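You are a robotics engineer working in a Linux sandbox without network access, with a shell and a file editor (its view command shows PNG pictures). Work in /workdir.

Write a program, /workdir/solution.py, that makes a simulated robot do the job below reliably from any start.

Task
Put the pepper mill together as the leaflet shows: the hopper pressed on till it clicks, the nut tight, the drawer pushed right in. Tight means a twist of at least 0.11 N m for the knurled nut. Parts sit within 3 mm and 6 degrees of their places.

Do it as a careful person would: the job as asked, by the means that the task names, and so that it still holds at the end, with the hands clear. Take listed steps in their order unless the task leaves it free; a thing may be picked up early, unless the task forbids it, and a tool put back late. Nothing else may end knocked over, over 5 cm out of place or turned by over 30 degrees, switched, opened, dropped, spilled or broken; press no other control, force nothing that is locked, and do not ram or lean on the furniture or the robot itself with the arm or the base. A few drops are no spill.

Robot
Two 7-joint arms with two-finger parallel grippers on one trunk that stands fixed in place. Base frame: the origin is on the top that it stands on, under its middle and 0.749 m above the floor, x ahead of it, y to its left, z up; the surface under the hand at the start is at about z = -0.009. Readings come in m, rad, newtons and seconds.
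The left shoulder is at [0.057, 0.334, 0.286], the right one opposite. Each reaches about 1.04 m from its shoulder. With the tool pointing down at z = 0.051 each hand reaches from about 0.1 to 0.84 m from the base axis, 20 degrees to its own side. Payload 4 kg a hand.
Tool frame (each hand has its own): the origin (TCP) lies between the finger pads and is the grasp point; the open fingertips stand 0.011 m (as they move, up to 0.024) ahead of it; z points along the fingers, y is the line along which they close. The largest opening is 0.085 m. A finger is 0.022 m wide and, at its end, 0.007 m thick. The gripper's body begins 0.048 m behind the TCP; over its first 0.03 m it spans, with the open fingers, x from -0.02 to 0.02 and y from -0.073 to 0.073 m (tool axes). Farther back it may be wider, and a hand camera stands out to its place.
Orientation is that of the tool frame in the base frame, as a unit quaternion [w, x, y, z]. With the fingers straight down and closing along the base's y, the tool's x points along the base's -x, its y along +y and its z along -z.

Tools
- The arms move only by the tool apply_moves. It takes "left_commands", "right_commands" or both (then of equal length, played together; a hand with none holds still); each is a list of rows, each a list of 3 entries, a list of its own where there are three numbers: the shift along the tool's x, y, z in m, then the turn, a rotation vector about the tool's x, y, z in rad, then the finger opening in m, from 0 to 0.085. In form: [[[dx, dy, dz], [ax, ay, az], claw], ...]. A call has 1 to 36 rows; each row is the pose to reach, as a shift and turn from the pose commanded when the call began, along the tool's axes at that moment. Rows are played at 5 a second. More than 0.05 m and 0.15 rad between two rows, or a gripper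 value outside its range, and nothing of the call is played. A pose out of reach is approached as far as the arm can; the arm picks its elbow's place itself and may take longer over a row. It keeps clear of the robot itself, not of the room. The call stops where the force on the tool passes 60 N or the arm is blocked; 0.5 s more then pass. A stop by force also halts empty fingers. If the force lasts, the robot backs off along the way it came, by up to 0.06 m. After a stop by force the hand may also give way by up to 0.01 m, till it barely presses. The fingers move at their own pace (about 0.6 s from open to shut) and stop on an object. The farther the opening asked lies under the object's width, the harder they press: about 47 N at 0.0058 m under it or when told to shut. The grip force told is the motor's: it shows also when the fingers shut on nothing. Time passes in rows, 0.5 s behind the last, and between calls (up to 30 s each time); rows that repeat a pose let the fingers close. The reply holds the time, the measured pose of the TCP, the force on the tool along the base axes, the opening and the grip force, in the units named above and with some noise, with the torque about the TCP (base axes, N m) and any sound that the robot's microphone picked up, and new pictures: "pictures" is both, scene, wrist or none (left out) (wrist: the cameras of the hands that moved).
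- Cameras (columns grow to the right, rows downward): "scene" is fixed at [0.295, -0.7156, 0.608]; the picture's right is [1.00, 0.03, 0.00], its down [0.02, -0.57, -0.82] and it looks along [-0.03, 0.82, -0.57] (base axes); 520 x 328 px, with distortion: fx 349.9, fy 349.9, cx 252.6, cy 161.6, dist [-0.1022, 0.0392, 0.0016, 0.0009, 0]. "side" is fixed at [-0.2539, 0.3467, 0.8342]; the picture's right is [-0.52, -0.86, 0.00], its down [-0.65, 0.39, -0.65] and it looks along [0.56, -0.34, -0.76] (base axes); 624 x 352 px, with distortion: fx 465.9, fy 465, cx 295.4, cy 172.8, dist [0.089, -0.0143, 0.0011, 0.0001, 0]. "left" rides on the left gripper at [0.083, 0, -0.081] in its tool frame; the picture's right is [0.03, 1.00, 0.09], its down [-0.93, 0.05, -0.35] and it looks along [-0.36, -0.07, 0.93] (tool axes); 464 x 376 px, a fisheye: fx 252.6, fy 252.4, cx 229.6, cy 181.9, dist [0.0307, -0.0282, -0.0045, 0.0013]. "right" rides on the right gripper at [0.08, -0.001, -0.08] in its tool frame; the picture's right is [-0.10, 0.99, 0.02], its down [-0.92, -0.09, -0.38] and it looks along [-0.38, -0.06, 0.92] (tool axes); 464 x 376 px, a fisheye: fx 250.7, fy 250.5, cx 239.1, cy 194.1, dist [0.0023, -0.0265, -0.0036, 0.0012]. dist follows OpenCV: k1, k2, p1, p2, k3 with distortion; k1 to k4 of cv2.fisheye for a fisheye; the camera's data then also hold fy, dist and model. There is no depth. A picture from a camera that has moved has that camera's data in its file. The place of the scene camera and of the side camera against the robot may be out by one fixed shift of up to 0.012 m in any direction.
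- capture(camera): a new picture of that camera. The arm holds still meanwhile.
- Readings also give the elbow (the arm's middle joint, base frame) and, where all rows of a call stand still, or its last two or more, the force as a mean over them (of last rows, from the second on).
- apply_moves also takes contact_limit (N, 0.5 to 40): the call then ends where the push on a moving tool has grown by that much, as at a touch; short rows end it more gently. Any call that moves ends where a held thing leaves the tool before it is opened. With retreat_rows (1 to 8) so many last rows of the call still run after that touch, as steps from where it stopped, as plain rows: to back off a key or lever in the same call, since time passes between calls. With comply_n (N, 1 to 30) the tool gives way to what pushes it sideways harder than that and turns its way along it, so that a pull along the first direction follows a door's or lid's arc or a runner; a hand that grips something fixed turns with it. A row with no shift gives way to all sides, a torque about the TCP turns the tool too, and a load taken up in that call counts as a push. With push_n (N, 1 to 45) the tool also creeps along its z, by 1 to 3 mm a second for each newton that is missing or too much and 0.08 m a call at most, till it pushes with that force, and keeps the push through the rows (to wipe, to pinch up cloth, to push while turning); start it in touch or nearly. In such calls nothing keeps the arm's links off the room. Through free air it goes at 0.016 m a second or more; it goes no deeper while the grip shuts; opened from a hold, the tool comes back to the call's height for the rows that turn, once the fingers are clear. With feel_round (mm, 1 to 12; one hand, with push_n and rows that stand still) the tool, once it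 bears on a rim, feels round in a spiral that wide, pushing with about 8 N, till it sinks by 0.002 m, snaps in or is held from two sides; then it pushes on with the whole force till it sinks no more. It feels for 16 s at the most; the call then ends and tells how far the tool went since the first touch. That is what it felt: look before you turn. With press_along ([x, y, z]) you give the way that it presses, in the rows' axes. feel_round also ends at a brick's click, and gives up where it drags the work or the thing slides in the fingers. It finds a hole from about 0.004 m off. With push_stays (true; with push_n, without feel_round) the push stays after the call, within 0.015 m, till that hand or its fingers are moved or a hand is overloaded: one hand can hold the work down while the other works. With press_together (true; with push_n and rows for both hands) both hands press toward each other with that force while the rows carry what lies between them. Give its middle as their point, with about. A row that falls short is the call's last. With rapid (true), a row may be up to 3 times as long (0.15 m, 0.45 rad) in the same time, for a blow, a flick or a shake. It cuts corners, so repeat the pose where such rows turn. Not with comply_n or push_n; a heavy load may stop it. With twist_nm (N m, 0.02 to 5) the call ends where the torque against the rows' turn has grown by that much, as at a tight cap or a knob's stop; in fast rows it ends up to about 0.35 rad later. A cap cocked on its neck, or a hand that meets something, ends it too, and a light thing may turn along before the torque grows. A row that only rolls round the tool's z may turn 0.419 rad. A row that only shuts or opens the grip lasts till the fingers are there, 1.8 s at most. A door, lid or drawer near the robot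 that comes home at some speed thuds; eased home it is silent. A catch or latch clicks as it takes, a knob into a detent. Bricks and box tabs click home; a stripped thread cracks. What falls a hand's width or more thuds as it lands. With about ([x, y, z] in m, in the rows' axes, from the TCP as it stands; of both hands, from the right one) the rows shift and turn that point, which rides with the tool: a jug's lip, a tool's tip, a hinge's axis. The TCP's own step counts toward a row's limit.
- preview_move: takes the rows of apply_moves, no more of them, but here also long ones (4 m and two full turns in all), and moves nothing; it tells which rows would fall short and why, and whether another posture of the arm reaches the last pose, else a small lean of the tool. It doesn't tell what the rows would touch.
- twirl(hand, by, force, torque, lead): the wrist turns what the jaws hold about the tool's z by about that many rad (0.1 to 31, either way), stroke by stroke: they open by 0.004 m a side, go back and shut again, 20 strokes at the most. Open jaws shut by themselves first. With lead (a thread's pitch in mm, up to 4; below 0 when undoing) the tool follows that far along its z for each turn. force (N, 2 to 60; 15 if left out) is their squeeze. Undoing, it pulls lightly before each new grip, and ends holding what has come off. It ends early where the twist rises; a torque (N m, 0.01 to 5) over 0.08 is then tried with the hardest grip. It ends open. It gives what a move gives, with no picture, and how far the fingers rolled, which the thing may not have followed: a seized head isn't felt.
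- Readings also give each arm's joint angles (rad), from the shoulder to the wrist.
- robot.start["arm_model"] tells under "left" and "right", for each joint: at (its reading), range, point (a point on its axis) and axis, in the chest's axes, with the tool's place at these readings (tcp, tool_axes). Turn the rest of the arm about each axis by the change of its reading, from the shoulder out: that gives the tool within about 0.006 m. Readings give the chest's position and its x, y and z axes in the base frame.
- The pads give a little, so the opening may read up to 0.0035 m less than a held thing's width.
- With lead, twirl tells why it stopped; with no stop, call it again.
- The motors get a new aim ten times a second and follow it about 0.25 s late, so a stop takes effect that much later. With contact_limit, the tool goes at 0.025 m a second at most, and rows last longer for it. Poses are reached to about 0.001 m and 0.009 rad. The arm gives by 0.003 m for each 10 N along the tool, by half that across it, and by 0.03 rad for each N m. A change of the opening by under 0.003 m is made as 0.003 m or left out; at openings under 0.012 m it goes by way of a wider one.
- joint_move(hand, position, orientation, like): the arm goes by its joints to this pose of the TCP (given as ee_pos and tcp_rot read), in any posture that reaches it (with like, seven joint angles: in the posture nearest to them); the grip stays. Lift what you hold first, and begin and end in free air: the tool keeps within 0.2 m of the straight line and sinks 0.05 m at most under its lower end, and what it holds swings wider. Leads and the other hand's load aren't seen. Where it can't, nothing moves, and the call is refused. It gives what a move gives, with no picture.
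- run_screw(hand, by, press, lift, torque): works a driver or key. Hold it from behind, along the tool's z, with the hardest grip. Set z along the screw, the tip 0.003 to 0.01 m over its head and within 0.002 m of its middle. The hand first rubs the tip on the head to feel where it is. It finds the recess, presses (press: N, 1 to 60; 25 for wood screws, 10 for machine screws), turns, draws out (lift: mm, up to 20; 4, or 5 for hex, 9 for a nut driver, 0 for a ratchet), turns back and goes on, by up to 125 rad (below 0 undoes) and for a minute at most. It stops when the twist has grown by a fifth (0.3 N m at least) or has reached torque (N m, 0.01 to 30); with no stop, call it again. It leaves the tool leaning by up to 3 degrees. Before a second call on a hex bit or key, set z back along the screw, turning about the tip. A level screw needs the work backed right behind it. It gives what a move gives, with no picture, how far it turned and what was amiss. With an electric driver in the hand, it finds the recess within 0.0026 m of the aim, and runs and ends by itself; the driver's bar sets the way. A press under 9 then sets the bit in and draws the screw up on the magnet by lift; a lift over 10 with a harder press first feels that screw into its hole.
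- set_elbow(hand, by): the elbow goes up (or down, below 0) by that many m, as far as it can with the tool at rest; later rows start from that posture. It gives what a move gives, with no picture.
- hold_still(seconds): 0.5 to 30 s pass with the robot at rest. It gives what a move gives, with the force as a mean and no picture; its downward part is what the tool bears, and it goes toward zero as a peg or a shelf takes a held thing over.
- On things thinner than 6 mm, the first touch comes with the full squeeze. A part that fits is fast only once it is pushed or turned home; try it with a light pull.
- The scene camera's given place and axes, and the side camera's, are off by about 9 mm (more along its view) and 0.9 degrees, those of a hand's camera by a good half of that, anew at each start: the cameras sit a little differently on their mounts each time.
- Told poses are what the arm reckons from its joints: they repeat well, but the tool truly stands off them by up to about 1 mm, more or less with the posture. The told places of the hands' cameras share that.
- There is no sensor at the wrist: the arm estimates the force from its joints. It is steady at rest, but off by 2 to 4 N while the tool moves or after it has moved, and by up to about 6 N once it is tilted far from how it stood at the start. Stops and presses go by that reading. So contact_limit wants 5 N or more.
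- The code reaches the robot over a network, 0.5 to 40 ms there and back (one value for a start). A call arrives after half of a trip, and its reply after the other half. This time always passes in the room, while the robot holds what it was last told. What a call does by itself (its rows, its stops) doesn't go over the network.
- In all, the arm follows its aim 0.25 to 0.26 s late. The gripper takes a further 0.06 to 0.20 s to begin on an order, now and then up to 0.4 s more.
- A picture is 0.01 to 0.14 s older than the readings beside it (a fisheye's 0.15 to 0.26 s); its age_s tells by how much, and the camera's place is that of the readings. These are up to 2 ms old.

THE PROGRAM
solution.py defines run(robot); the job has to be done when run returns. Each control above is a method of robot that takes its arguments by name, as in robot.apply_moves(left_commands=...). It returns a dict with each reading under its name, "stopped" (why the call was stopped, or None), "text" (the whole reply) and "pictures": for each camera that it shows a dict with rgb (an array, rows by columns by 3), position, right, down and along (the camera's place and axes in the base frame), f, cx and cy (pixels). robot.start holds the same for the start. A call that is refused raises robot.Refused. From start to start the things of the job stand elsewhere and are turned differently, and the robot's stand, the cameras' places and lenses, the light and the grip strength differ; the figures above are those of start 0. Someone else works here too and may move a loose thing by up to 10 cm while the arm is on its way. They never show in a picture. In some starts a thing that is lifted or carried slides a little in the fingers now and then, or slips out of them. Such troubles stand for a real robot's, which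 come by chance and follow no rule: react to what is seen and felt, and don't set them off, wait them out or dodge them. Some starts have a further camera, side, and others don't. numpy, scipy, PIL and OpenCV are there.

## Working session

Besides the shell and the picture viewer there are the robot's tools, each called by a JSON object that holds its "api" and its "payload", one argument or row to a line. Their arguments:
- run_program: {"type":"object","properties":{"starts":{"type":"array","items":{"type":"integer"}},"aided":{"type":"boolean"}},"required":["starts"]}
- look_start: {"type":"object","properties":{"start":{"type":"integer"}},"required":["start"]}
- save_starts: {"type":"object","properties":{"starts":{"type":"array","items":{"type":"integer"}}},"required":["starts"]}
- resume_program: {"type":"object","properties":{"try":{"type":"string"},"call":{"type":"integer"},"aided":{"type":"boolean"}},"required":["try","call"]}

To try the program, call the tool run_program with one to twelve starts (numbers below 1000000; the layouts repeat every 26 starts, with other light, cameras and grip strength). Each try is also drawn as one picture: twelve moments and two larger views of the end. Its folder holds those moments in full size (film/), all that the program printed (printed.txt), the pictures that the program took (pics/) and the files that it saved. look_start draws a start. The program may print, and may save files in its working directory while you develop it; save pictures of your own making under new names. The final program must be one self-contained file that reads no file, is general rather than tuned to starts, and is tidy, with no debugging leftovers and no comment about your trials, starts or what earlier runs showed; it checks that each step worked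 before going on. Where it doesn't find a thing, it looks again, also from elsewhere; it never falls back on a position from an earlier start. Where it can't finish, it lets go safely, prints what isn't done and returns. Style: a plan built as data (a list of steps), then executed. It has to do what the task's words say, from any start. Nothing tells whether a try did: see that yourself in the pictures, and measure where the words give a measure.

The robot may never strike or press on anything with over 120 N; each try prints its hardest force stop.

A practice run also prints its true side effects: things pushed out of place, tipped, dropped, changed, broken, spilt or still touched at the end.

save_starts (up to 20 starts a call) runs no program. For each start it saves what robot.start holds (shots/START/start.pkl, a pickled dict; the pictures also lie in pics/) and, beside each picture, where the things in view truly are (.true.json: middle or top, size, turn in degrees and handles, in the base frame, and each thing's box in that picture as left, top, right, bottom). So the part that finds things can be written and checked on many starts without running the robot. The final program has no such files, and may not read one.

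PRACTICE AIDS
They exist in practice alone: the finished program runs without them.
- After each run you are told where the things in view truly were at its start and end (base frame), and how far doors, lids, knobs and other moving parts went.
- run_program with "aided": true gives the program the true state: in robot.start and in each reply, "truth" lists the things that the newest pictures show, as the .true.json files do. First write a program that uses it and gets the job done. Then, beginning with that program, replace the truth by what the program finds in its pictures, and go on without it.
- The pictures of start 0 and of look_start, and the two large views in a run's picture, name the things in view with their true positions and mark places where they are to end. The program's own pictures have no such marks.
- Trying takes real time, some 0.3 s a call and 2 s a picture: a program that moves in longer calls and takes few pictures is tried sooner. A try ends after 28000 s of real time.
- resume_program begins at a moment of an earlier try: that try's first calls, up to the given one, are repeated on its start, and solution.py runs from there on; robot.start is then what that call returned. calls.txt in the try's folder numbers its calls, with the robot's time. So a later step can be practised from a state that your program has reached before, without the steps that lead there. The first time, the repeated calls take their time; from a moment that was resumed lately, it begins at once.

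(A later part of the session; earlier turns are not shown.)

View /tmp/m.png

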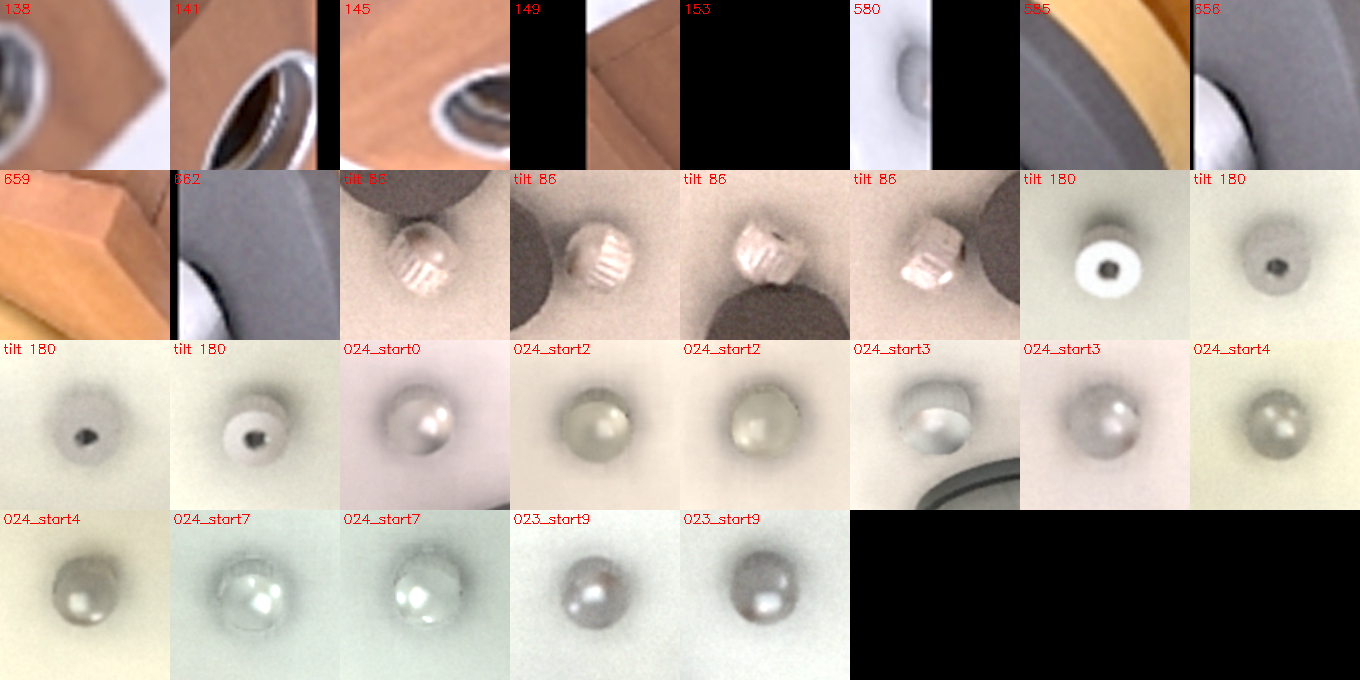

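```bash
cd /workdir/dev && cat build.sh && wc -l src/* && cat src/10_geometry.py src/20_arm.py
```

```text
#!/bin/bash
cd /workdir
if [ "$1" = final ]; then cat dev/src/*.py | grep -v '# DEBUG$' > solution.py; else cat dev/src/*.py dev/debug.py $1 > solution.py; fi
python -c "import solution" && wc -l solution.py; rm -rf __pycache__
   152 src/10_geometry.py
   265 src/20_arm.py
   194 src/30_view.py
    87 src/40_shapes.py
   155 src/45_parts.py
   324 src/50_scene.py
   424 src/60_hands.py
   502 src/70_steps.py
  2103 total
"""Puts a pepper mill together with two arms, by sight and by touch.

The hand cameras survey the table, the parts are measured by fitting edge models to the
pictures, and the steps of PLAN (at the end of the file) are carried out and checked one by one.
Lengths are in m, angles in rad, and a pose is a 4 x 4 matrix in the base frame.
"""
import contextlib
import copy
import functools
import itertools
import operator
from dataclasses import dataclass, replace

import cv2
import numpy as np
from scipy import linalg, ndimage, spatial
from scipy.spatial.transform import Rotation

UP = np.array([0.0, 0.0, 1.0])
FIRST, SECOND = operator.itemgetter(0), operator.itemgetter(1)


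class Setback(Exception):
    """A step did not work out; it may be tried again."""


class Refusal(Setback):
    """The robot would not carry out a call."""


# ---------------------------------------------------------------------------- geometry

def wrap(angle):
    return (angle + np.pi) % (2 * np.pi) - np.pi


def length(v):
    return np.linalg.norm(v, axis=-1)


def unit(v):
    return v / (length(v)[..., None] + 1e-12)


def level(angle):
    """The horizontal unit vector with this bearing."""
    return np.stack([np.cos(angle), np.sin(angle), np.zeros_like(angle, float)], -1)


def bearing(v):
    return np.arctan2(v[..., 1], v[..., 0])


def middle_of(points):
    return (points.min(0) + points.max(0)) / 2


def around(count):
    return np.arange(count) * 2 * np.pi / count


def rotation(vector):
    vector = np.array(vector, float)
    return Rotation.from_rotvec(vector.reshape(-1, 3)).as_matrix().reshape(vector.shape + (3,))


def about(axis, angle):
    """Rotations about a coordinate axis (0, 1, 2)."""
    return rotation(np.multiply.outer(angle, np.eye(3)[axis]))


def pose(position=(0, 0, 0), axes=np.eye(3)):
    position, axes = np.asarray(position, float), np.asarray(axes)
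    out = np.zeros(np.broadcast_shapes(position.shape[:-1], axes.shape[:-2]) + (4, 4))
    out[..., :3, :3], out[..., :3, 3], out[..., 3, 3] = axes, position, 1
    return out


def place_of(frame):
    return frame[..., :3, 3]


def yaw_of(frame):
    return bearing(frame[..., :3, 0])


def tilt_of(frame):
    return np.arccos(np.clip(frame[..., 2, 2], -1, 1))


def carry(frame, points):
    """Points (n, 3) given in a frame, or in each of many frames, in the frame's parent."""
    return np.asarray(points) @ np.swapaxes(frame[..., :3, :3], -1, -2) + frame[..., None, :3, 3]


def shifted(frame, shift):
    return pose(place_of(frame) + shift, frame[..., :3, :3])


def spun(frame, angle):
    """The frame turned about its own z axis."""
    return frame @ pose(axes=about(2, angle))


def step_between(start, end):
    """Shift and rotation vector that lead from one pose to another, in the first one's axes."""
    change = np.linalg.inv(start) @ end
    return place_of(change), Rotation.from_matrix(change[..., :3, :3]).as_rotvec()


def straight(start, end, stride=0.04):
    """Poses along the straight way from start (left out) to end."""
    shift, turn = step_between(start, end)
    count = int(max(1, np.ceil(length(shift) / stride), np.ceil(length(turn) / 0.13)))
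    share = np.arange(1, count + 1)[:, None] / count
    return start @ pose(share * shift, rotation(share * turn))


@dataclass
class Solid:
    """A box about a frame's origin whose upright edges are rounded, if need be to a cylinder."""
    frame: np.ndarray
    half: tuple
    rounding: float = 0.0

    def moved(self, frame, scale=1.0):
        return Solid(frame @ pose(place_of(self.frame) * scale, self.frame[:3, :3]),
                     np.multiply(self.half, scale), self.rounding * scale)

    def distance(self, points):
        local = np.abs((points - place_of(self.frame)) @ self.frame[:3, :3]) - self.half
        x, y, z = local[..., 0] + self.rounding, local[..., 1] + self.rounding, local[..., 2]
        side = np.hypot(x.clip(0), y.clip(0)) + np.maximum(x, y).clip(None, 0) - self.rounding
        return np.hypot(side.clip(0), z.clip(0)) + np.maximum(side, z).clip(None, 0)


def rod(start, end, radius):
    start, end = np.asarray(start, float), np.asarray(end, float)
    axes = Rotation.align_vectors([end - start], [UP])[0].as_matrix()
    return Solid(pose((start + end) / 2, axes), (radius, radius, length(end - start) / 2), radius)


def clearance(solids, centres, radii):
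    """The least gap between balls (..., n, 3) and any of the solids, up to 0.05 m."""
    points = centres.reshape(-1, 3)
    gaps, squares = np.ones(len(points)), (points * points).sum(1)
    for solid in solids:
        middle, reach = place_of(solid.frame), length(solid.half) + np.max(radii) + 0.05
        near = np.nonzero(squares - points @ (2 * middle) < reach ** 2 - middle @ middle)[0]
        if len(near):
            gaps[near] = np.minimum(gaps[near], solid.distance(points[near]))
    return (gaps.reshape(centres.shape[:-1]) - radii).min(-1).clip(None, 0.05)

# ---------------------------------------------------------------------------- the arms

UPPER_ARM, FOREARM, WRIST_TO_TCP = 0.4208, 0.3143, 0.3095
WIDE_OPEN = 0.085
CAMERA = (0.082, 0, -0.08)
PARKED = np.array([0.0, 0.0, 0.0, 0.9, 0.0, 1.2, 0.0])
TRUNK = [rod((0, 0, -0.02), (0, 0, 0.06), 0.053),
         Solid(pose((-0.026, 0, 0.09)), (0.095, 0.032, 0.032), 0.005),
         rod((-0.01, 0, 0.1), (-0.23, 0, 1.0), 0.02)]


def fingertips(opening):
    """How far the fingertips stand ahead of the TCP: the fingers swing on links."""
    link = 0.0571
    return 0.0238 - link * (1 - np.sqrt(1 - (opening / 2 / link - 0.106) ** 2))


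def hand_balls(opening):
    """Balls (x, y, z, radius) in the tool frame that cover the hand, its camera and the wrist."""
    tip, half = fingertips(opening), opening / 2
    side = [(x, half + 0.005, tip - back, 0.007) for x in (-0.005, 0.005)
            for back in (0.006, 0.018, 0.03)]
    side += [(0, half + 0.012, tip - 0.046, 0.016), (0, 0.033 + half * 0.55, tip - 0.068, 0.02),
             (0, 0.044 + half * 0.25, -0.078, 0.021), (0, 0.012, -0.087, 0.036),
             (0.056, 0.024, -0.165, 0.028)]
    middle = [(0, 0, -0.115, 0.042), (0, 0, -0.145, 0.043), (0, 0, -0.18, 0.046),
              (0, 0, -0.22, 0.048), (0, 0, -0.26, 0.052), (0, 0, -0.31, 0.06),
              (0.087, 0, -0.092, 0.022), (0.055, 0, -0.1, 0.014), (-0.044, 0, -0.105, 0.027)]
    return np.array(side + [(x, -y, z, r) for x, y, z, r in side] + middle)


def hand_axes(heading, lean=0.0, toward=0.0):
    """Fingers down and the camera on the heading's side; then the fingers lean toward a bearing."""
    tip = -np.asarray(lean)[..., None] * level(np.asarray(toward) + np.pi / 2)
    return rotation(tip) @ about(2, heading) @ np.diag([1.0, -1.0, -1.0])


class Arm:
    """One arm: its readings, its elbow-up kinematics and its moves.

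    Postures are seven angles counted about +z and +y of the upright arm; `signs` turns them into
    the robot's own joint angles.
    """

    def __init__(self, rig, name):
        self.rig, self.name = rig, name
        self.side = 1 if name == "left" else -1
        self.signs = np.array([-self.side, 1, self.side, 1, self.side, 1, self.side])
        foot = rig.model[name]["point"][0]
        self.shoulder = np.array([foot[0], foot[1], 0.0]) + rig.readings["chest position"]
        self.claw = min(self.width, WIDE_OPEN)
        self.load = np.zeros((0, 4))

    def reading(self, what):
        return np.array(self.rig.readings[f"{self.name}_{what}"])

    @property
    def tool(self):
        axes = Rotation.from_quat(np.roll(self.reading("tcp_rot"), -1)).as_matrix()
        return pose(self.reading("ee_pos"), axes)

    @property
    def width(self):
        return float(self.reading("width"))

    @property
    def posture(self):
        return self.reading("joint angles") * self.signs

    def solve(self, tools):
        """Postures for tool poses, and how far each stays from its joints' ends (below 0: out)."""
        wrist = place_of(tools) - WRIST_TO_TCP * tools[..., :3, 2] - self.shoulder
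        fold = (length(wrist) ** 2 - UPPER_ARM ** 2 - FOREARM ** 2) / (2 * UPPER_ARM * FOREARM)
        elbow = np.arccos(np.clip(fold, np.cos(2.5), np.cos(0.3)))
        swing = bearing(wrist)
        lift = (np.arctan2(length(wrist[..., :2]), wrist[..., 2])
                - np.arctan2(FOREARM * np.sin(elbow), UPPER_ARM + FOREARM * np.cos(elbow)))
        rest = about(1, -lift - elbow) @ about(2, -swing) @ tools[..., :3, :3] @ about(2, np.pi)
        twist = wrap(2 * bearing(rest[..., 2])) / 2
        rest = about(2, -twist) @ rest
        bend = np.arctan2(rest[..., 0, 2], rest[..., 2, 2])
        roll = np.arctan2(rest[..., 1, 0], rest[..., 1, 1])
        margin = np.min([(fold - np.cos(2.5)) * 2, (np.cos(0.3) - fold) * 2, 2.0 - np.abs(bend),
                         2.95 - np.abs(roll), 2.9 - np.abs(swing)], 0)
        return np.stack([swing, lift, 0 * lift, elbow, twist, bend, roll], -1), margin

    def links(self, postures):
        """The elbow, the wrist and the tool's pose in these postures."""
        axes, joints = np.eye(3), [self.shoulder]
        for pair, reach in enumerate((UPPER_ARM, FOREARM, WRIST_TO_TCP)):
            axes = axes @ about(2, postures[..., 2 * pair]) @ about(1, postures[..., 2 * pair + 1])
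            joints.append(joints[-1] + reach * axes[..., 2])
        return joints[1], joints[2], pose(joints[3], axes @ about(2, postures[..., 6] + np.pi))

    def column(self):
        foot = self.shoulder * (1, 1, 0)
        return [rod(foot - 0.02 * UP, self.shoulder + 0.05 * UP, 0.048),
                Solid(pose(foot), (0.052, 0.052, 0.01)),
                rod(self.shoulder - 0.06 * UP, self.shoulder + 0.06 * UP, 0.068)]

    def solids(self, tool=None, radius=0.06):
        """The arm above its column, as it stands or with the tool in another pose."""
        elbow = self.reading("elbow") if tool is None else self.links(self.solve(tool)[0])[0]
        palm, wrist = carry(self.tool if tool is None else tool, [-0.05 * UP, -WRIST_TO_TCP * UP])
        return [rod(self.shoulder, elbow, radius), rod(elbow, wrist, radius), rod(wrist, palm, 0.06)]

    def balls(self, tools, opening):
        """Centres and radii of balls that cover the hand, its load and the arm in each pose."""
        balls = np.vstack([hand_balls(opening), self.load])
        elbow, wrist, _ = self.links(self.solve(tools)[0])
        upper_arm = np.linspace(elbow, self.shoulder, 5, axis=-2)[..., 1:3, :]
        forearm = np.linspace(elbow, wrist, 5, endpoint=False, axis=-2)
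        return (np.concatenate([carry(tools, balls[:, :3]), upper_arm, forearm], -2),
                np.r_[balls[:, 3], [0.055] * 7])

    def room(self, tools, solids, opening=None):
        return clearance(solids, *self.balls(tools, self.width if opening is None else opening))

    def rows(self, shifts, turns, **options):
        rows = [[list(map(float, s)), list(map(float, t)), float(self.claw)]
                for s, t in zip(shifts, turns)]
        return self.rig.call("apply_moves", **{self.name + "_commands": rows}, **options)

    def follow(self, tools, **options):
        """Plays a run of poses; tells whether something stopped it."""
        for first in range(0, len(tools), 22):
            if self.rows(*step_between(self.tool, tools[first:first + 22]), **options)["stopped"]:
                return True
            if not self.is_at(tools[first:first + 22][-1], 0.008, 0.018):
                return first + 22 < len(tools)
        return False

    def is_at(self, tool, within, within_turn):
        shift, turn = step_between(self.tool, tool)
        return length(shift) < within and length(turn) < within_turn

    def line(self, tool, stride=0.04, **options):
        return self.follow(straight(self.tool, tool, stride), **options)

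    def nudge(self, shift, stride=0.04, **options):
        return self.line(shifted(self.tool, shift), stride, **options)

    def creep(self, tool, stride=0.002, limit=7):
        """Goes slowly toward a pose; tells whether it touched something on the way."""
        return self.line(tool, stride, contact_limit=limit)

    def home_in(self, tool, back=UP):
        """Comes up to a pose in shorter and shorter steps, each of which takes out the last one's error."""
        for gap in (0.008, 0.004, 0.002, 0.0):
            if self.creep(shifted(tool, gap * back), 0.005, 9):
                raise Setback(f"the {self.name} hand touched something too early")

    def rest(self, count=1, **options):
        return self.rows(np.zeros((count, 3)), np.zeros((count, 3)), **options)

    def fingers(self, opening):
        self.claw = float(np.clip(opening, 0, WIDE_OPEN))
        self.rest()

    def swing_path(self, start, end):
        """Tool poses along the even sweep of the joints between two postures."""
        for count in range(1, 200):
            tools = self.links(np.linspace(start, end, count + 1))[2]
            shift, turn = step_between(tools[:-1], tools[1:])
            if length(shift).max() < 0.04 and length(turn).max() < 0.13:
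                break
        return tools[1:]

    def route(self, goal, solids):
        """The lowest roomy way to a pose, in three legs: up, across and down."""
        start, best = self.tool, (-np.inf, None)
        for height, folded in itertools.chain(((h, False) for h in np.arange(0, 0.5, 0.04)),
                                              ((h, True) for h in (0.2, 0.3, 0.42))):
            ends = np.array([shifted(t, UP * max(0, height - t[2, 3])) for t in (start, goal)])
            postures, margins = self.solve(ends)
            ends = np.where(margins[:, None, None] < 0, self.links(postures)[2], ends)
            stops = list(postures)
            if folded:
                stops[1:1] = [np.array([q[0], 0, 0, 1.5, 0, 1.6, q[6]]) for q in postures]
            across = np.concatenate([self.swing_path(a, b) for a, b in zip(stops, stops[1:])])
            across[-1] = ends[1]
            legs = straight(start, ends[0], 0.03), across, straight(ends[1], goal, 0.03)
            gaps = [self.room(leg, solids).min() for leg in legs]
            given = self.room(np.array([start, goal]), solids).clip(None, 0.01) - 0.002
            score = min(gaps[1] - 0.025, 0) + min(gaps[0] - given[0], 0) + min(gaps[2] - given[1], 0)
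            if score > best[0] + 0.002:
                best = score, legs
            if score == 0:
                break
        return best[1]

    def sag(self, posture):
        return length(self.links(posture)[0] - self.reading("elbow"))

    def straighten(self, tool):
        """In free air: brings the arm to its elbow-up posture for this pose if it has strayed."""
        posture = self.solve(tool)[0]
        stray = np.abs(posture - self.posture)
        if self.sag(posture) < 0.08 and stray[2] < 0.5 and stray[4:].max() < 1.2 and self.is_at(tool, 0.015, 0.05):
            return
        if self.sag(posture) > 0.13 or stray.max() > 1: note("  stray", self.name, round(self.sag(posture), 3), stray)  # DEBUG
        quaternion = np.roll(Rotation.from_matrix(tool[:3, :3]).as_quat(), 1)
        for lift in (0.0, 0.08, 0.16):
            with contextlib.suppress(Refusal):
                self.rig.call("joint_move", hand=self.name, position=(place_of(tool) + lift * UP).tolist(),
                              orientation=quaternion.tolist(), like=(posture * self.signs).tolist())
                return
            with contextlib.suppress(Refusal):
                self.rig.call("set_elbow", hand=self.name, by=0.1)
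            note("  refused", self.name, round(self.sag(posture), 3), posture - self.posture)  # DEBUG
        if not self.is_at(tool, 0.03, 0.1):
            raise Setback(f"the {self.name} arm found no way")

    def travel(self, goal, solids):
        """Goes to a pose through free air."""
        rise, across, _ = self.route(goal, solids)
        if not self.is_at(rise[-1], 0.002, 0.02) and self.follow(rise):
            raise Setback(f"the {self.name} hand was stopped on its way up")
        swing = np.ptp(self.solve(across)[0][:, 0])
        for stretch in np.array_split(across, min(len(across), int(max(len(across) / 14, swing / 0.7)) + 1)):
            self.follow(np.concatenate([straight(self.tool, stretch[0]), stretch[1:]]))
            if self.rig.reply["stopped"]:
                raise Setback(f"the {self.name} hand was stopped: {self.rig.reply['stopped']}")
            self.straighten(stretch[-1])
        if self.line(goal, 0.03) or not self.is_at(goal, 0.006, 0.04):
            raise Setback(f"the {self.name} hand did not get to its place")

    def park(self, solids):
        if np.abs(self.solve(self.tool)[0] - PARKED)[:4].max() > 0.2 or self.sag(PARKED) > 0.15:
            posture = PARKED.copy()
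            posture[6] = np.clip(self.solve(self.tool)[0][6], -2, 2)
            self.travel(self.links(posture)[2], solids)


class Rig:
    """The robot, its newest readings and its two arms."""

    def __init__(self, robot):
        self.robot, self.reply, self.model = robot, robot.start, robot.start["arm_model"]
        self.readings = dict(robot.start)
        self.arms = [Arm(self, "left"), Arm(self, "right")]
        self.heard = ""

    def call(self, control, **arguments):
        try:
            self.reply = getattr(self.robot, control)(**arguments)
        except self.robot.Refused as refusal:
            CALLS[0] += 1  # DEBUG
            raise Refusal(f"{control} was refused: {refusal}") from refusal
        self.readings.update(self.reply)
        self.heard += str(self.reply.get("heard", ""))
        logged(self, control)  # DEBUG
        for arm in self.arms:
            if len(arm.load) and arm.width < arm.claw + 0.002:
                arm.load = arm.load[:0]
                raise Setback(f"the part slipped out of the {arm.name} hand")
        return self.reply

    def other(self, arm):
        return self.arms[arm is self.arms[0]]

    def fixed_solids(self):
        return TRUNK + self.arms[0].column() + self.arms[1].column()
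```

```bash
cd /workdir/dev && cat src/30_view.py src/40_shapes.py
```

```text
# ---------------------------------------------------------------------------- pictures

MOUNT_SPREAD = np.array([0.003, 0.003, 0.005, 0.006, 0.006, 0.006])
WARM, BLACK, GREY, BUSY, BARE = range(5)


def sample(image, pixels):
    """Bilinear values of an image at pixels (..., 2); zero outside of it."""
    flat = np.float32(pixels).reshape(-1, 2)
    padded = np.resize(flat, (len(flat) // 1024 + 1, 1024, 2))
    values = cv2.remap(image, padded, None, cv2.INTER_LINEAR).reshape(-1, *image.shape[2:])
    return values[:len(flat)].reshape(pixels.shape[:-1] + image.shape[2:])


def ramp(values, low, high):
    return np.clip((values - low) / (high - low), 0, 1)


def blur(image, sigma):
    return cv2.GaussianBlur(np.float32(image), (0, 0), sigma)


class View:
    """A picture of a hand's fisheye camera.

    `mount` is the shift and turn by which that camera sits off its told place; all views of one
    camera share it. `hidden` are balls (x, y, z, radius) in the base frame that block the view.
    """

    def __init__(self, picture, mount, hidden):
        axes = np.column_stack([picture[name] for name in ("right", "down", "along")])
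        self.told = pose(picture["position"], Rotation.from_matrix(axes).as_matrix())
        self.mount = mount
        self.focal = np.array([picture["f"], picture["fy"]])
        self.centre = np.array([picture["cx"], picture["cy"]])
        self.lens = np.r_[np.array(picture["dist"])[::-1], 1.0]
        self.rgb = np.asarray(picture["rgb"])
        self.pixels = np.indices(self.rgb.shape[1::-1]).T.astype(float)
        rays = self.rays(self.pixels)
        black = ndimage.label(blur(self.rgb.max(-1), 1) < 12)[0]
        corners = np.isin(black, black[[0, 0, -1, -1], [0, -1, 0, -1]]) & (black > 0)
        usable = ~ndimage.binary_dilation(corners, iterations=9)
        for ball in hidden:
            toward = ball[:3] - self.place
            usable &= rays @ toward < np.sqrt(max(toward @ toward - ball[3] ** 2, 1e-6))
        self.usable = np.float32(ndimage.binary_erosion(usable))

    @property
    def frame(self):
        return self.told @ pose(self.mount[:3], rotation(self.mount[3:]))

    @property
    def place(self):
        return place_of(self.frame)

    def project(self, points):
        frame = self.frame
        local = (points - place_of(frame)) @ frame[:3, :3]
        aside = np.hypot(local[..., 0], local[..., 1]) + 1e-12
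        angle = np.arctan2(aside, local[..., 2])
        radius = angle * np.polyval(self.lens, np.minimum(angle, 1.3) ** 2)
        return self.centre + self.focal * local[..., :2] * (radius / aside)[..., None]

    def rays(self, pixels):
        flat = (pixels - self.centre) / self.focal
        angles = np.linspace(0, 1.4, 300)
        angle = np.interp(length(flat), angles * np.polyval(self.lens, angles ** 2), angles)[..., None]
        return np.concatenate([unit(flat) * np.sin(angle), np.cos(angle)], -1) @ self.frame[:3, :3].T

    def without(self, points):
        """This view with the patch left out that a thing with these corners covers."""
        rest = copy.copy(self)
        hull = cv2.convexHull(np.int32(self.project(points).round()))
        rest.usable = cv2.polylines(cv2.fillConvexPoly(self.usable.copy(), hull, 0), [hull], True, 0, 3)
        return rest

    def tones(self):
        """How far each pixel is WARM, BLACK, GREY, BUSY or BARE, judged against the table."""
        logs = np.log(blur(self.rgb, 0.6) + 6)
        light, warmth = logs.mean(-1), logs[..., 0] - logs[..., 2]
        uneven = blur(np.hypot(*np.gradient(blur(light, 0.9))), 1.0)
        usable = self.usable > 0
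        bright = usable & (light > np.percentile(light[usable], 70) - 0.5)
        warmth -= np.percentile(blur(warmth, 2)[bright], 30)
        bare = bright & (np.abs(blur(warmth, 2)) < 0.12) & (blur(uneven, 2) < 0.012)
        dark = blur(light * bare, 16) / (blur(bare, 16) + 1e-9) - light
        warm = ramp(warmth, 0.15, 0.35)
        cool = [ramp(dark, 0.5, 0.8), ramp(dark, 0.2, 0.45), ramp(uneven, 0.012, 0.035)]
        cool.append((1 - ramp(dark, 0.3, 0.5)) * (1 - ramp(uneven, 0.018, 0.03)))
        return np.dstack([warm] + [(1 - warm) * tone for tone in cool]).astype(np.float32)

    def gradients(self):
        light = blur((self.rgb / (np.percentile(self.rgb, 75) + 10)) ** 2, 0.7)
        gain = 0.5 / np.sqrt(blur(light.mean(-1), 4) + 0.02)[..., None]
        vivid = 2 * light - light.mean(-1, keepdims=True)
        return [gain * gradient for gradient in np.gradient(vivid, axis=(1, 0))]

    def edges_near(self, pixels, across, reach):
        """For each pixel: how far off the likeliest edge lies along `across`, and how clear it is."""
        offsets = np.arange(-np.ceil(2 * reach) - 1, np.ceil(2 * reach) + 1.1, 0.5)
        line = pixels[:, None] + offsets[:, None] * across[:, None]
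        by_column, by_row = (sample(gradient, line) for gradient in self.gradients)
        column, row = across.T[..., None, None]
        steep = length(by_column * column + by_row * row)
        clear = steep ** 2 / (steep ** 2 + 6 * length(by_column * row - by_row * column) ** 2 + 3e-4)
        before, at, after = steep[:, :-2], steep[:, 1:-1], steep[:, 2:]
        clear = (clear * (sample(self.usable, line) > 0.99))[:, 1:-1] * ((at > before) & (at >= after))
        offset = offsets[1:-1] + 0.25 * (after - before) / np.maximum(2 * at - before - after, 1e-6)
        merit = clear * np.sqrt(at) * np.exp(-0.5 * (offsets[1:-1] / reach) ** 2)
        best = np.arange(len(pixels)), merit.argmax(1)
        return offset[best] * (clear[best] > 0), clear[best]

    def features(self):
        grey = np.sqrt(blur(self.rgb.mean(-1), 0.5))
        grey = np.uint8(np.clip(grey / np.percentile(grey, 90) * 235, 0, 255))
        finder = cv2.SIFT_create(900, 4, 0.02, 10, 1.3, enable_precise_upscale=True)
        spots, looks = finder.detectAndCompute(grey, np.uint8(blur(self.usable, 3) > 0.95))
        if not spots:
            return np.zeros((0, 2)), np.zeros((0, 128))
        return np.array([spot.pt for spot in spots]), unit(np.sqrt(looks))


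def tones_at(views, points):
    """The tones that the views show at these points, steep views counting most, and how well
    each point is seen (about 1 for each view from straight above)."""
    total, seen = 0.0, 0.0
    for view in views:
        pixels = view.project(points)
        weight = sample(view.usable, pixels) * unit(view.place - points)[..., 2].clip(0) ** 6
        total, seen = total + weight[..., None] * sample(view.tones, pixels), seen + weight
    return total / (seen[..., None] + 1e-9), seen


def crossing(first, first_rays, second, second_rays):
    """Where rays of two views pass each other, and the angle by which they miss."""
    base, normal = second.place - first.place, np.cross(first_rays, second_rays)
    square = (normal * normal).sum(-1) + 1e-12
    near = (np.cross(base, second_rays) * normal).sum(-1) / square
    far = (np.cross(base, first_rays) * normal).sum(-1) / square
    spread = np.hypot(length(np.cross(base, first_rays)), length(np.cross(base, second_rays)))
    miss = np.where(np.minimum(near, far) > 0.05, normal @ base / spread, 1.0)
    return first.place + near[..., None] * first_rays, miss


def match(first, second, tolerance):
    """The pixels in two views of features that look alike and may be one point in the room."""
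    (spots, looks), (other_spots, other_looks) = first.features, second.features
    likeness = looks @ other_looks.T
    if not likeness.size:
        return spots[:0], spots[:0]
    mine, other = np.nonzero((likeness > 0.88) & (likeness > likeness.max(0) - 0.01)
                             & (likeness > likeness.max(1)[:, None] - 0.01))
    spots, other_spots = spots[mine], other_spots[other]
    points, miss = crossing(first, first.rays(spots), second, second.rays(other_spots))
    good = (np.abs(miss) < tolerance) & (np.abs(points[:, 2] - 0.14) < 0.19)
    return spots[good], other_spots[good]


def slopes(function, vectors, step=1e-5):
    """A function's values and their derivatives by the entries of the vectors that it reads."""
    values, columns = function(), []
    for vector in vectors:
        for index in range(len(vector)):
            vector[index] += step
            columns.append((function() - values) / step)
            vector[index] -= step
    return values, np.array(columns).T


def calibrate(views, mounts):
    """Adjusts the cameras' mounts till matched rays meet.

    Returns what is then known of the mounts (an inverse covariance) and the points where they meet.
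    """
    pairs = [(a, b, *match(a, b, 0.025)) for a, b in itertools.combinations(views, 2)
             if 0.05 < length(a.place - b.place) < 0.45]

    def crossings():
        found = [crossing(a, a.rays(mine), b, b.rays(other)) for a, b, mine, other in pairs]
        return [np.concatenate(column) for column in zip(*found)]

    prior = np.diag(np.tile(MOUNT_SPREAD, 2) ** -2.0)
    for scale in np.geomspace(0.012, 0.0015, 7):
        miss, jacobian = slopes(lambda: crossings()[1], [mounts])
        weighted = jacobian.T * (np.abs(jacobian).max(1) < 100) / (scale + miss ** 2 / scale) ** 2 / 8
        known = prior + weighted @ jacobian
        mounts -= np.linalg.solve(known, prior @ mounts + weighted @ miss)
    points, miss = crossings()
    return known, points[np.abs(miss) < 0.003]


# ---------------------------------------------------------------------------- edge models

MM = 0.001


class Shape:
    """Solids, points of their sharp edges (each with the edge's direction) and rings of points
    on their round faces (each with its normal)."""

    def __init__(self, solids=(), edges=(), rings=()):
        self.solids = list(solids)
        self.edges, self.rings = np.reshape(edges, (-1, 2, 3)), np.reshape(rings, (-1, 60, 2, 3))

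    def __add__(self, other):
        return Shape(self.solids + other.solids, np.vstack([self.edges, other.edges]),
                     np.vstack([self.rings, other.rings]))

    def moved(self, frame):
        axes, shift = frame[:3, :3], np.array([place_of(frame), np.zeros(3)])
        return Shape([solid.moved(frame) for solid in self.solids],
                     self.edges @ axes.T + shift, self.rings @ axes.T + shift)

    def at(self, x=0, z=0, axes=np.eye(3)):
        return self.moved(pose((x * MM, 0, z * MM), axes))

    @property
    def points(self):
        return np.vstack([self.edges[:, 0], self.rings[:, ::10, 0].reshape(-1, 3)])

    def outline(self, eye):
        """The points that show as edges from this eye, their directions, and which are sharp."""
        facing = ((eye - self.rings[:, :, 0]) * self.rings[:, :, 1]).sum(-1) > 0
        joined = length(self.rings - np.roll(self.rings, 1, 0))[..., 0] < 0.004
        rim = (facing != np.roll(facing, 1, 1)) | (facing != np.roll(facing, 1, 0)) & joined
        marks = np.vstack([self.edges, self.rings[rim]])
        shown = np.nonzero(in_sight(marks[:, 0], eye, self.solids))[0]
        return marks[shown, 0], marks[shown, 1], shown < len(self.edges)


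def in_sight(points, eye, solids, reach=0.12):
    ray = points[:, None] + unit(eye - points)[:, None] * np.geomspace(MM, reach, 30)[:, None]
    return clearance(solids, ray, 0) > -0.0004


def box(xs, width, zs):
    """A box, in mm; with no depth or no height, a rectangle drawn on another shape."""
    low, high = np.array([xs, (-width / 2, width / 2), zs]).T * MM
    size, edges = high - low, []
    for axis in np.nonzero(size)[0]:
        count = int(size[axis] / 0.004) + 1
        shares = [(0, 1) if extent else (0,) for extent in size]
        shares[axis] = (np.arange(count) + 0.5) / count
        edges += [(low + size * share, np.eye(3)[axis]) for share in itertools.product(*shares)]
    return Shape([Solid(pose(low + size / 2), size / 2)] if size.all() else [], edges)


def circle(radius, z):
    turn = around(int(14 + 1.2 * radius))
    return Shape(edges=np.stack([(radius * level(turn) + z * UP) * MM, level(turn + np.pi / 2)], 1))


def turned(*profile):
    """The round faces of a turned part; its profile is given as (radius, z) in mm, going up."""
    solids, rings, outward = [], [], level(around(60))
    for (r0, z0), (r1, z1) in zip(profile, profile[1:]):
        solids.append(rod(z0 * MM * UP, z1 * MM * UP, min(r0, r1) * MM))
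        count = int(np.hypot(r1 - r0, z1 - z0) / 3) + 1
        for share in (np.arange(count) + 0.5) / count:
            points = (r0 + share * (r1 - r0)) * outward + (z0 + share * (z1 - z0)) * UP
            rings.append(np.stack([points * MM, unit((z1 - z0) * outward + (r0 - r1) * UP)], 1))
    return Shape(solids, rings=rings)


def drum(radius, z0, z1):
    return turned((radius, z0), (radius, z1)) + circle(radius, z0) + circle(radius, z1)


def dome(radius, z0, z1):
    arc = np.linspace(0, 1.2, 6)
    return turned(*zip(radius * np.cos(arc), z0 + (z1 - z0) * np.sin(arc)))


def knurl(radius, z0, z1):
    return Shape(edges=[((radius * level(turn) + z * UP) * MM, UP)
                        for turn in around(14) for z in np.linspace(z0, z1, 4)])
```

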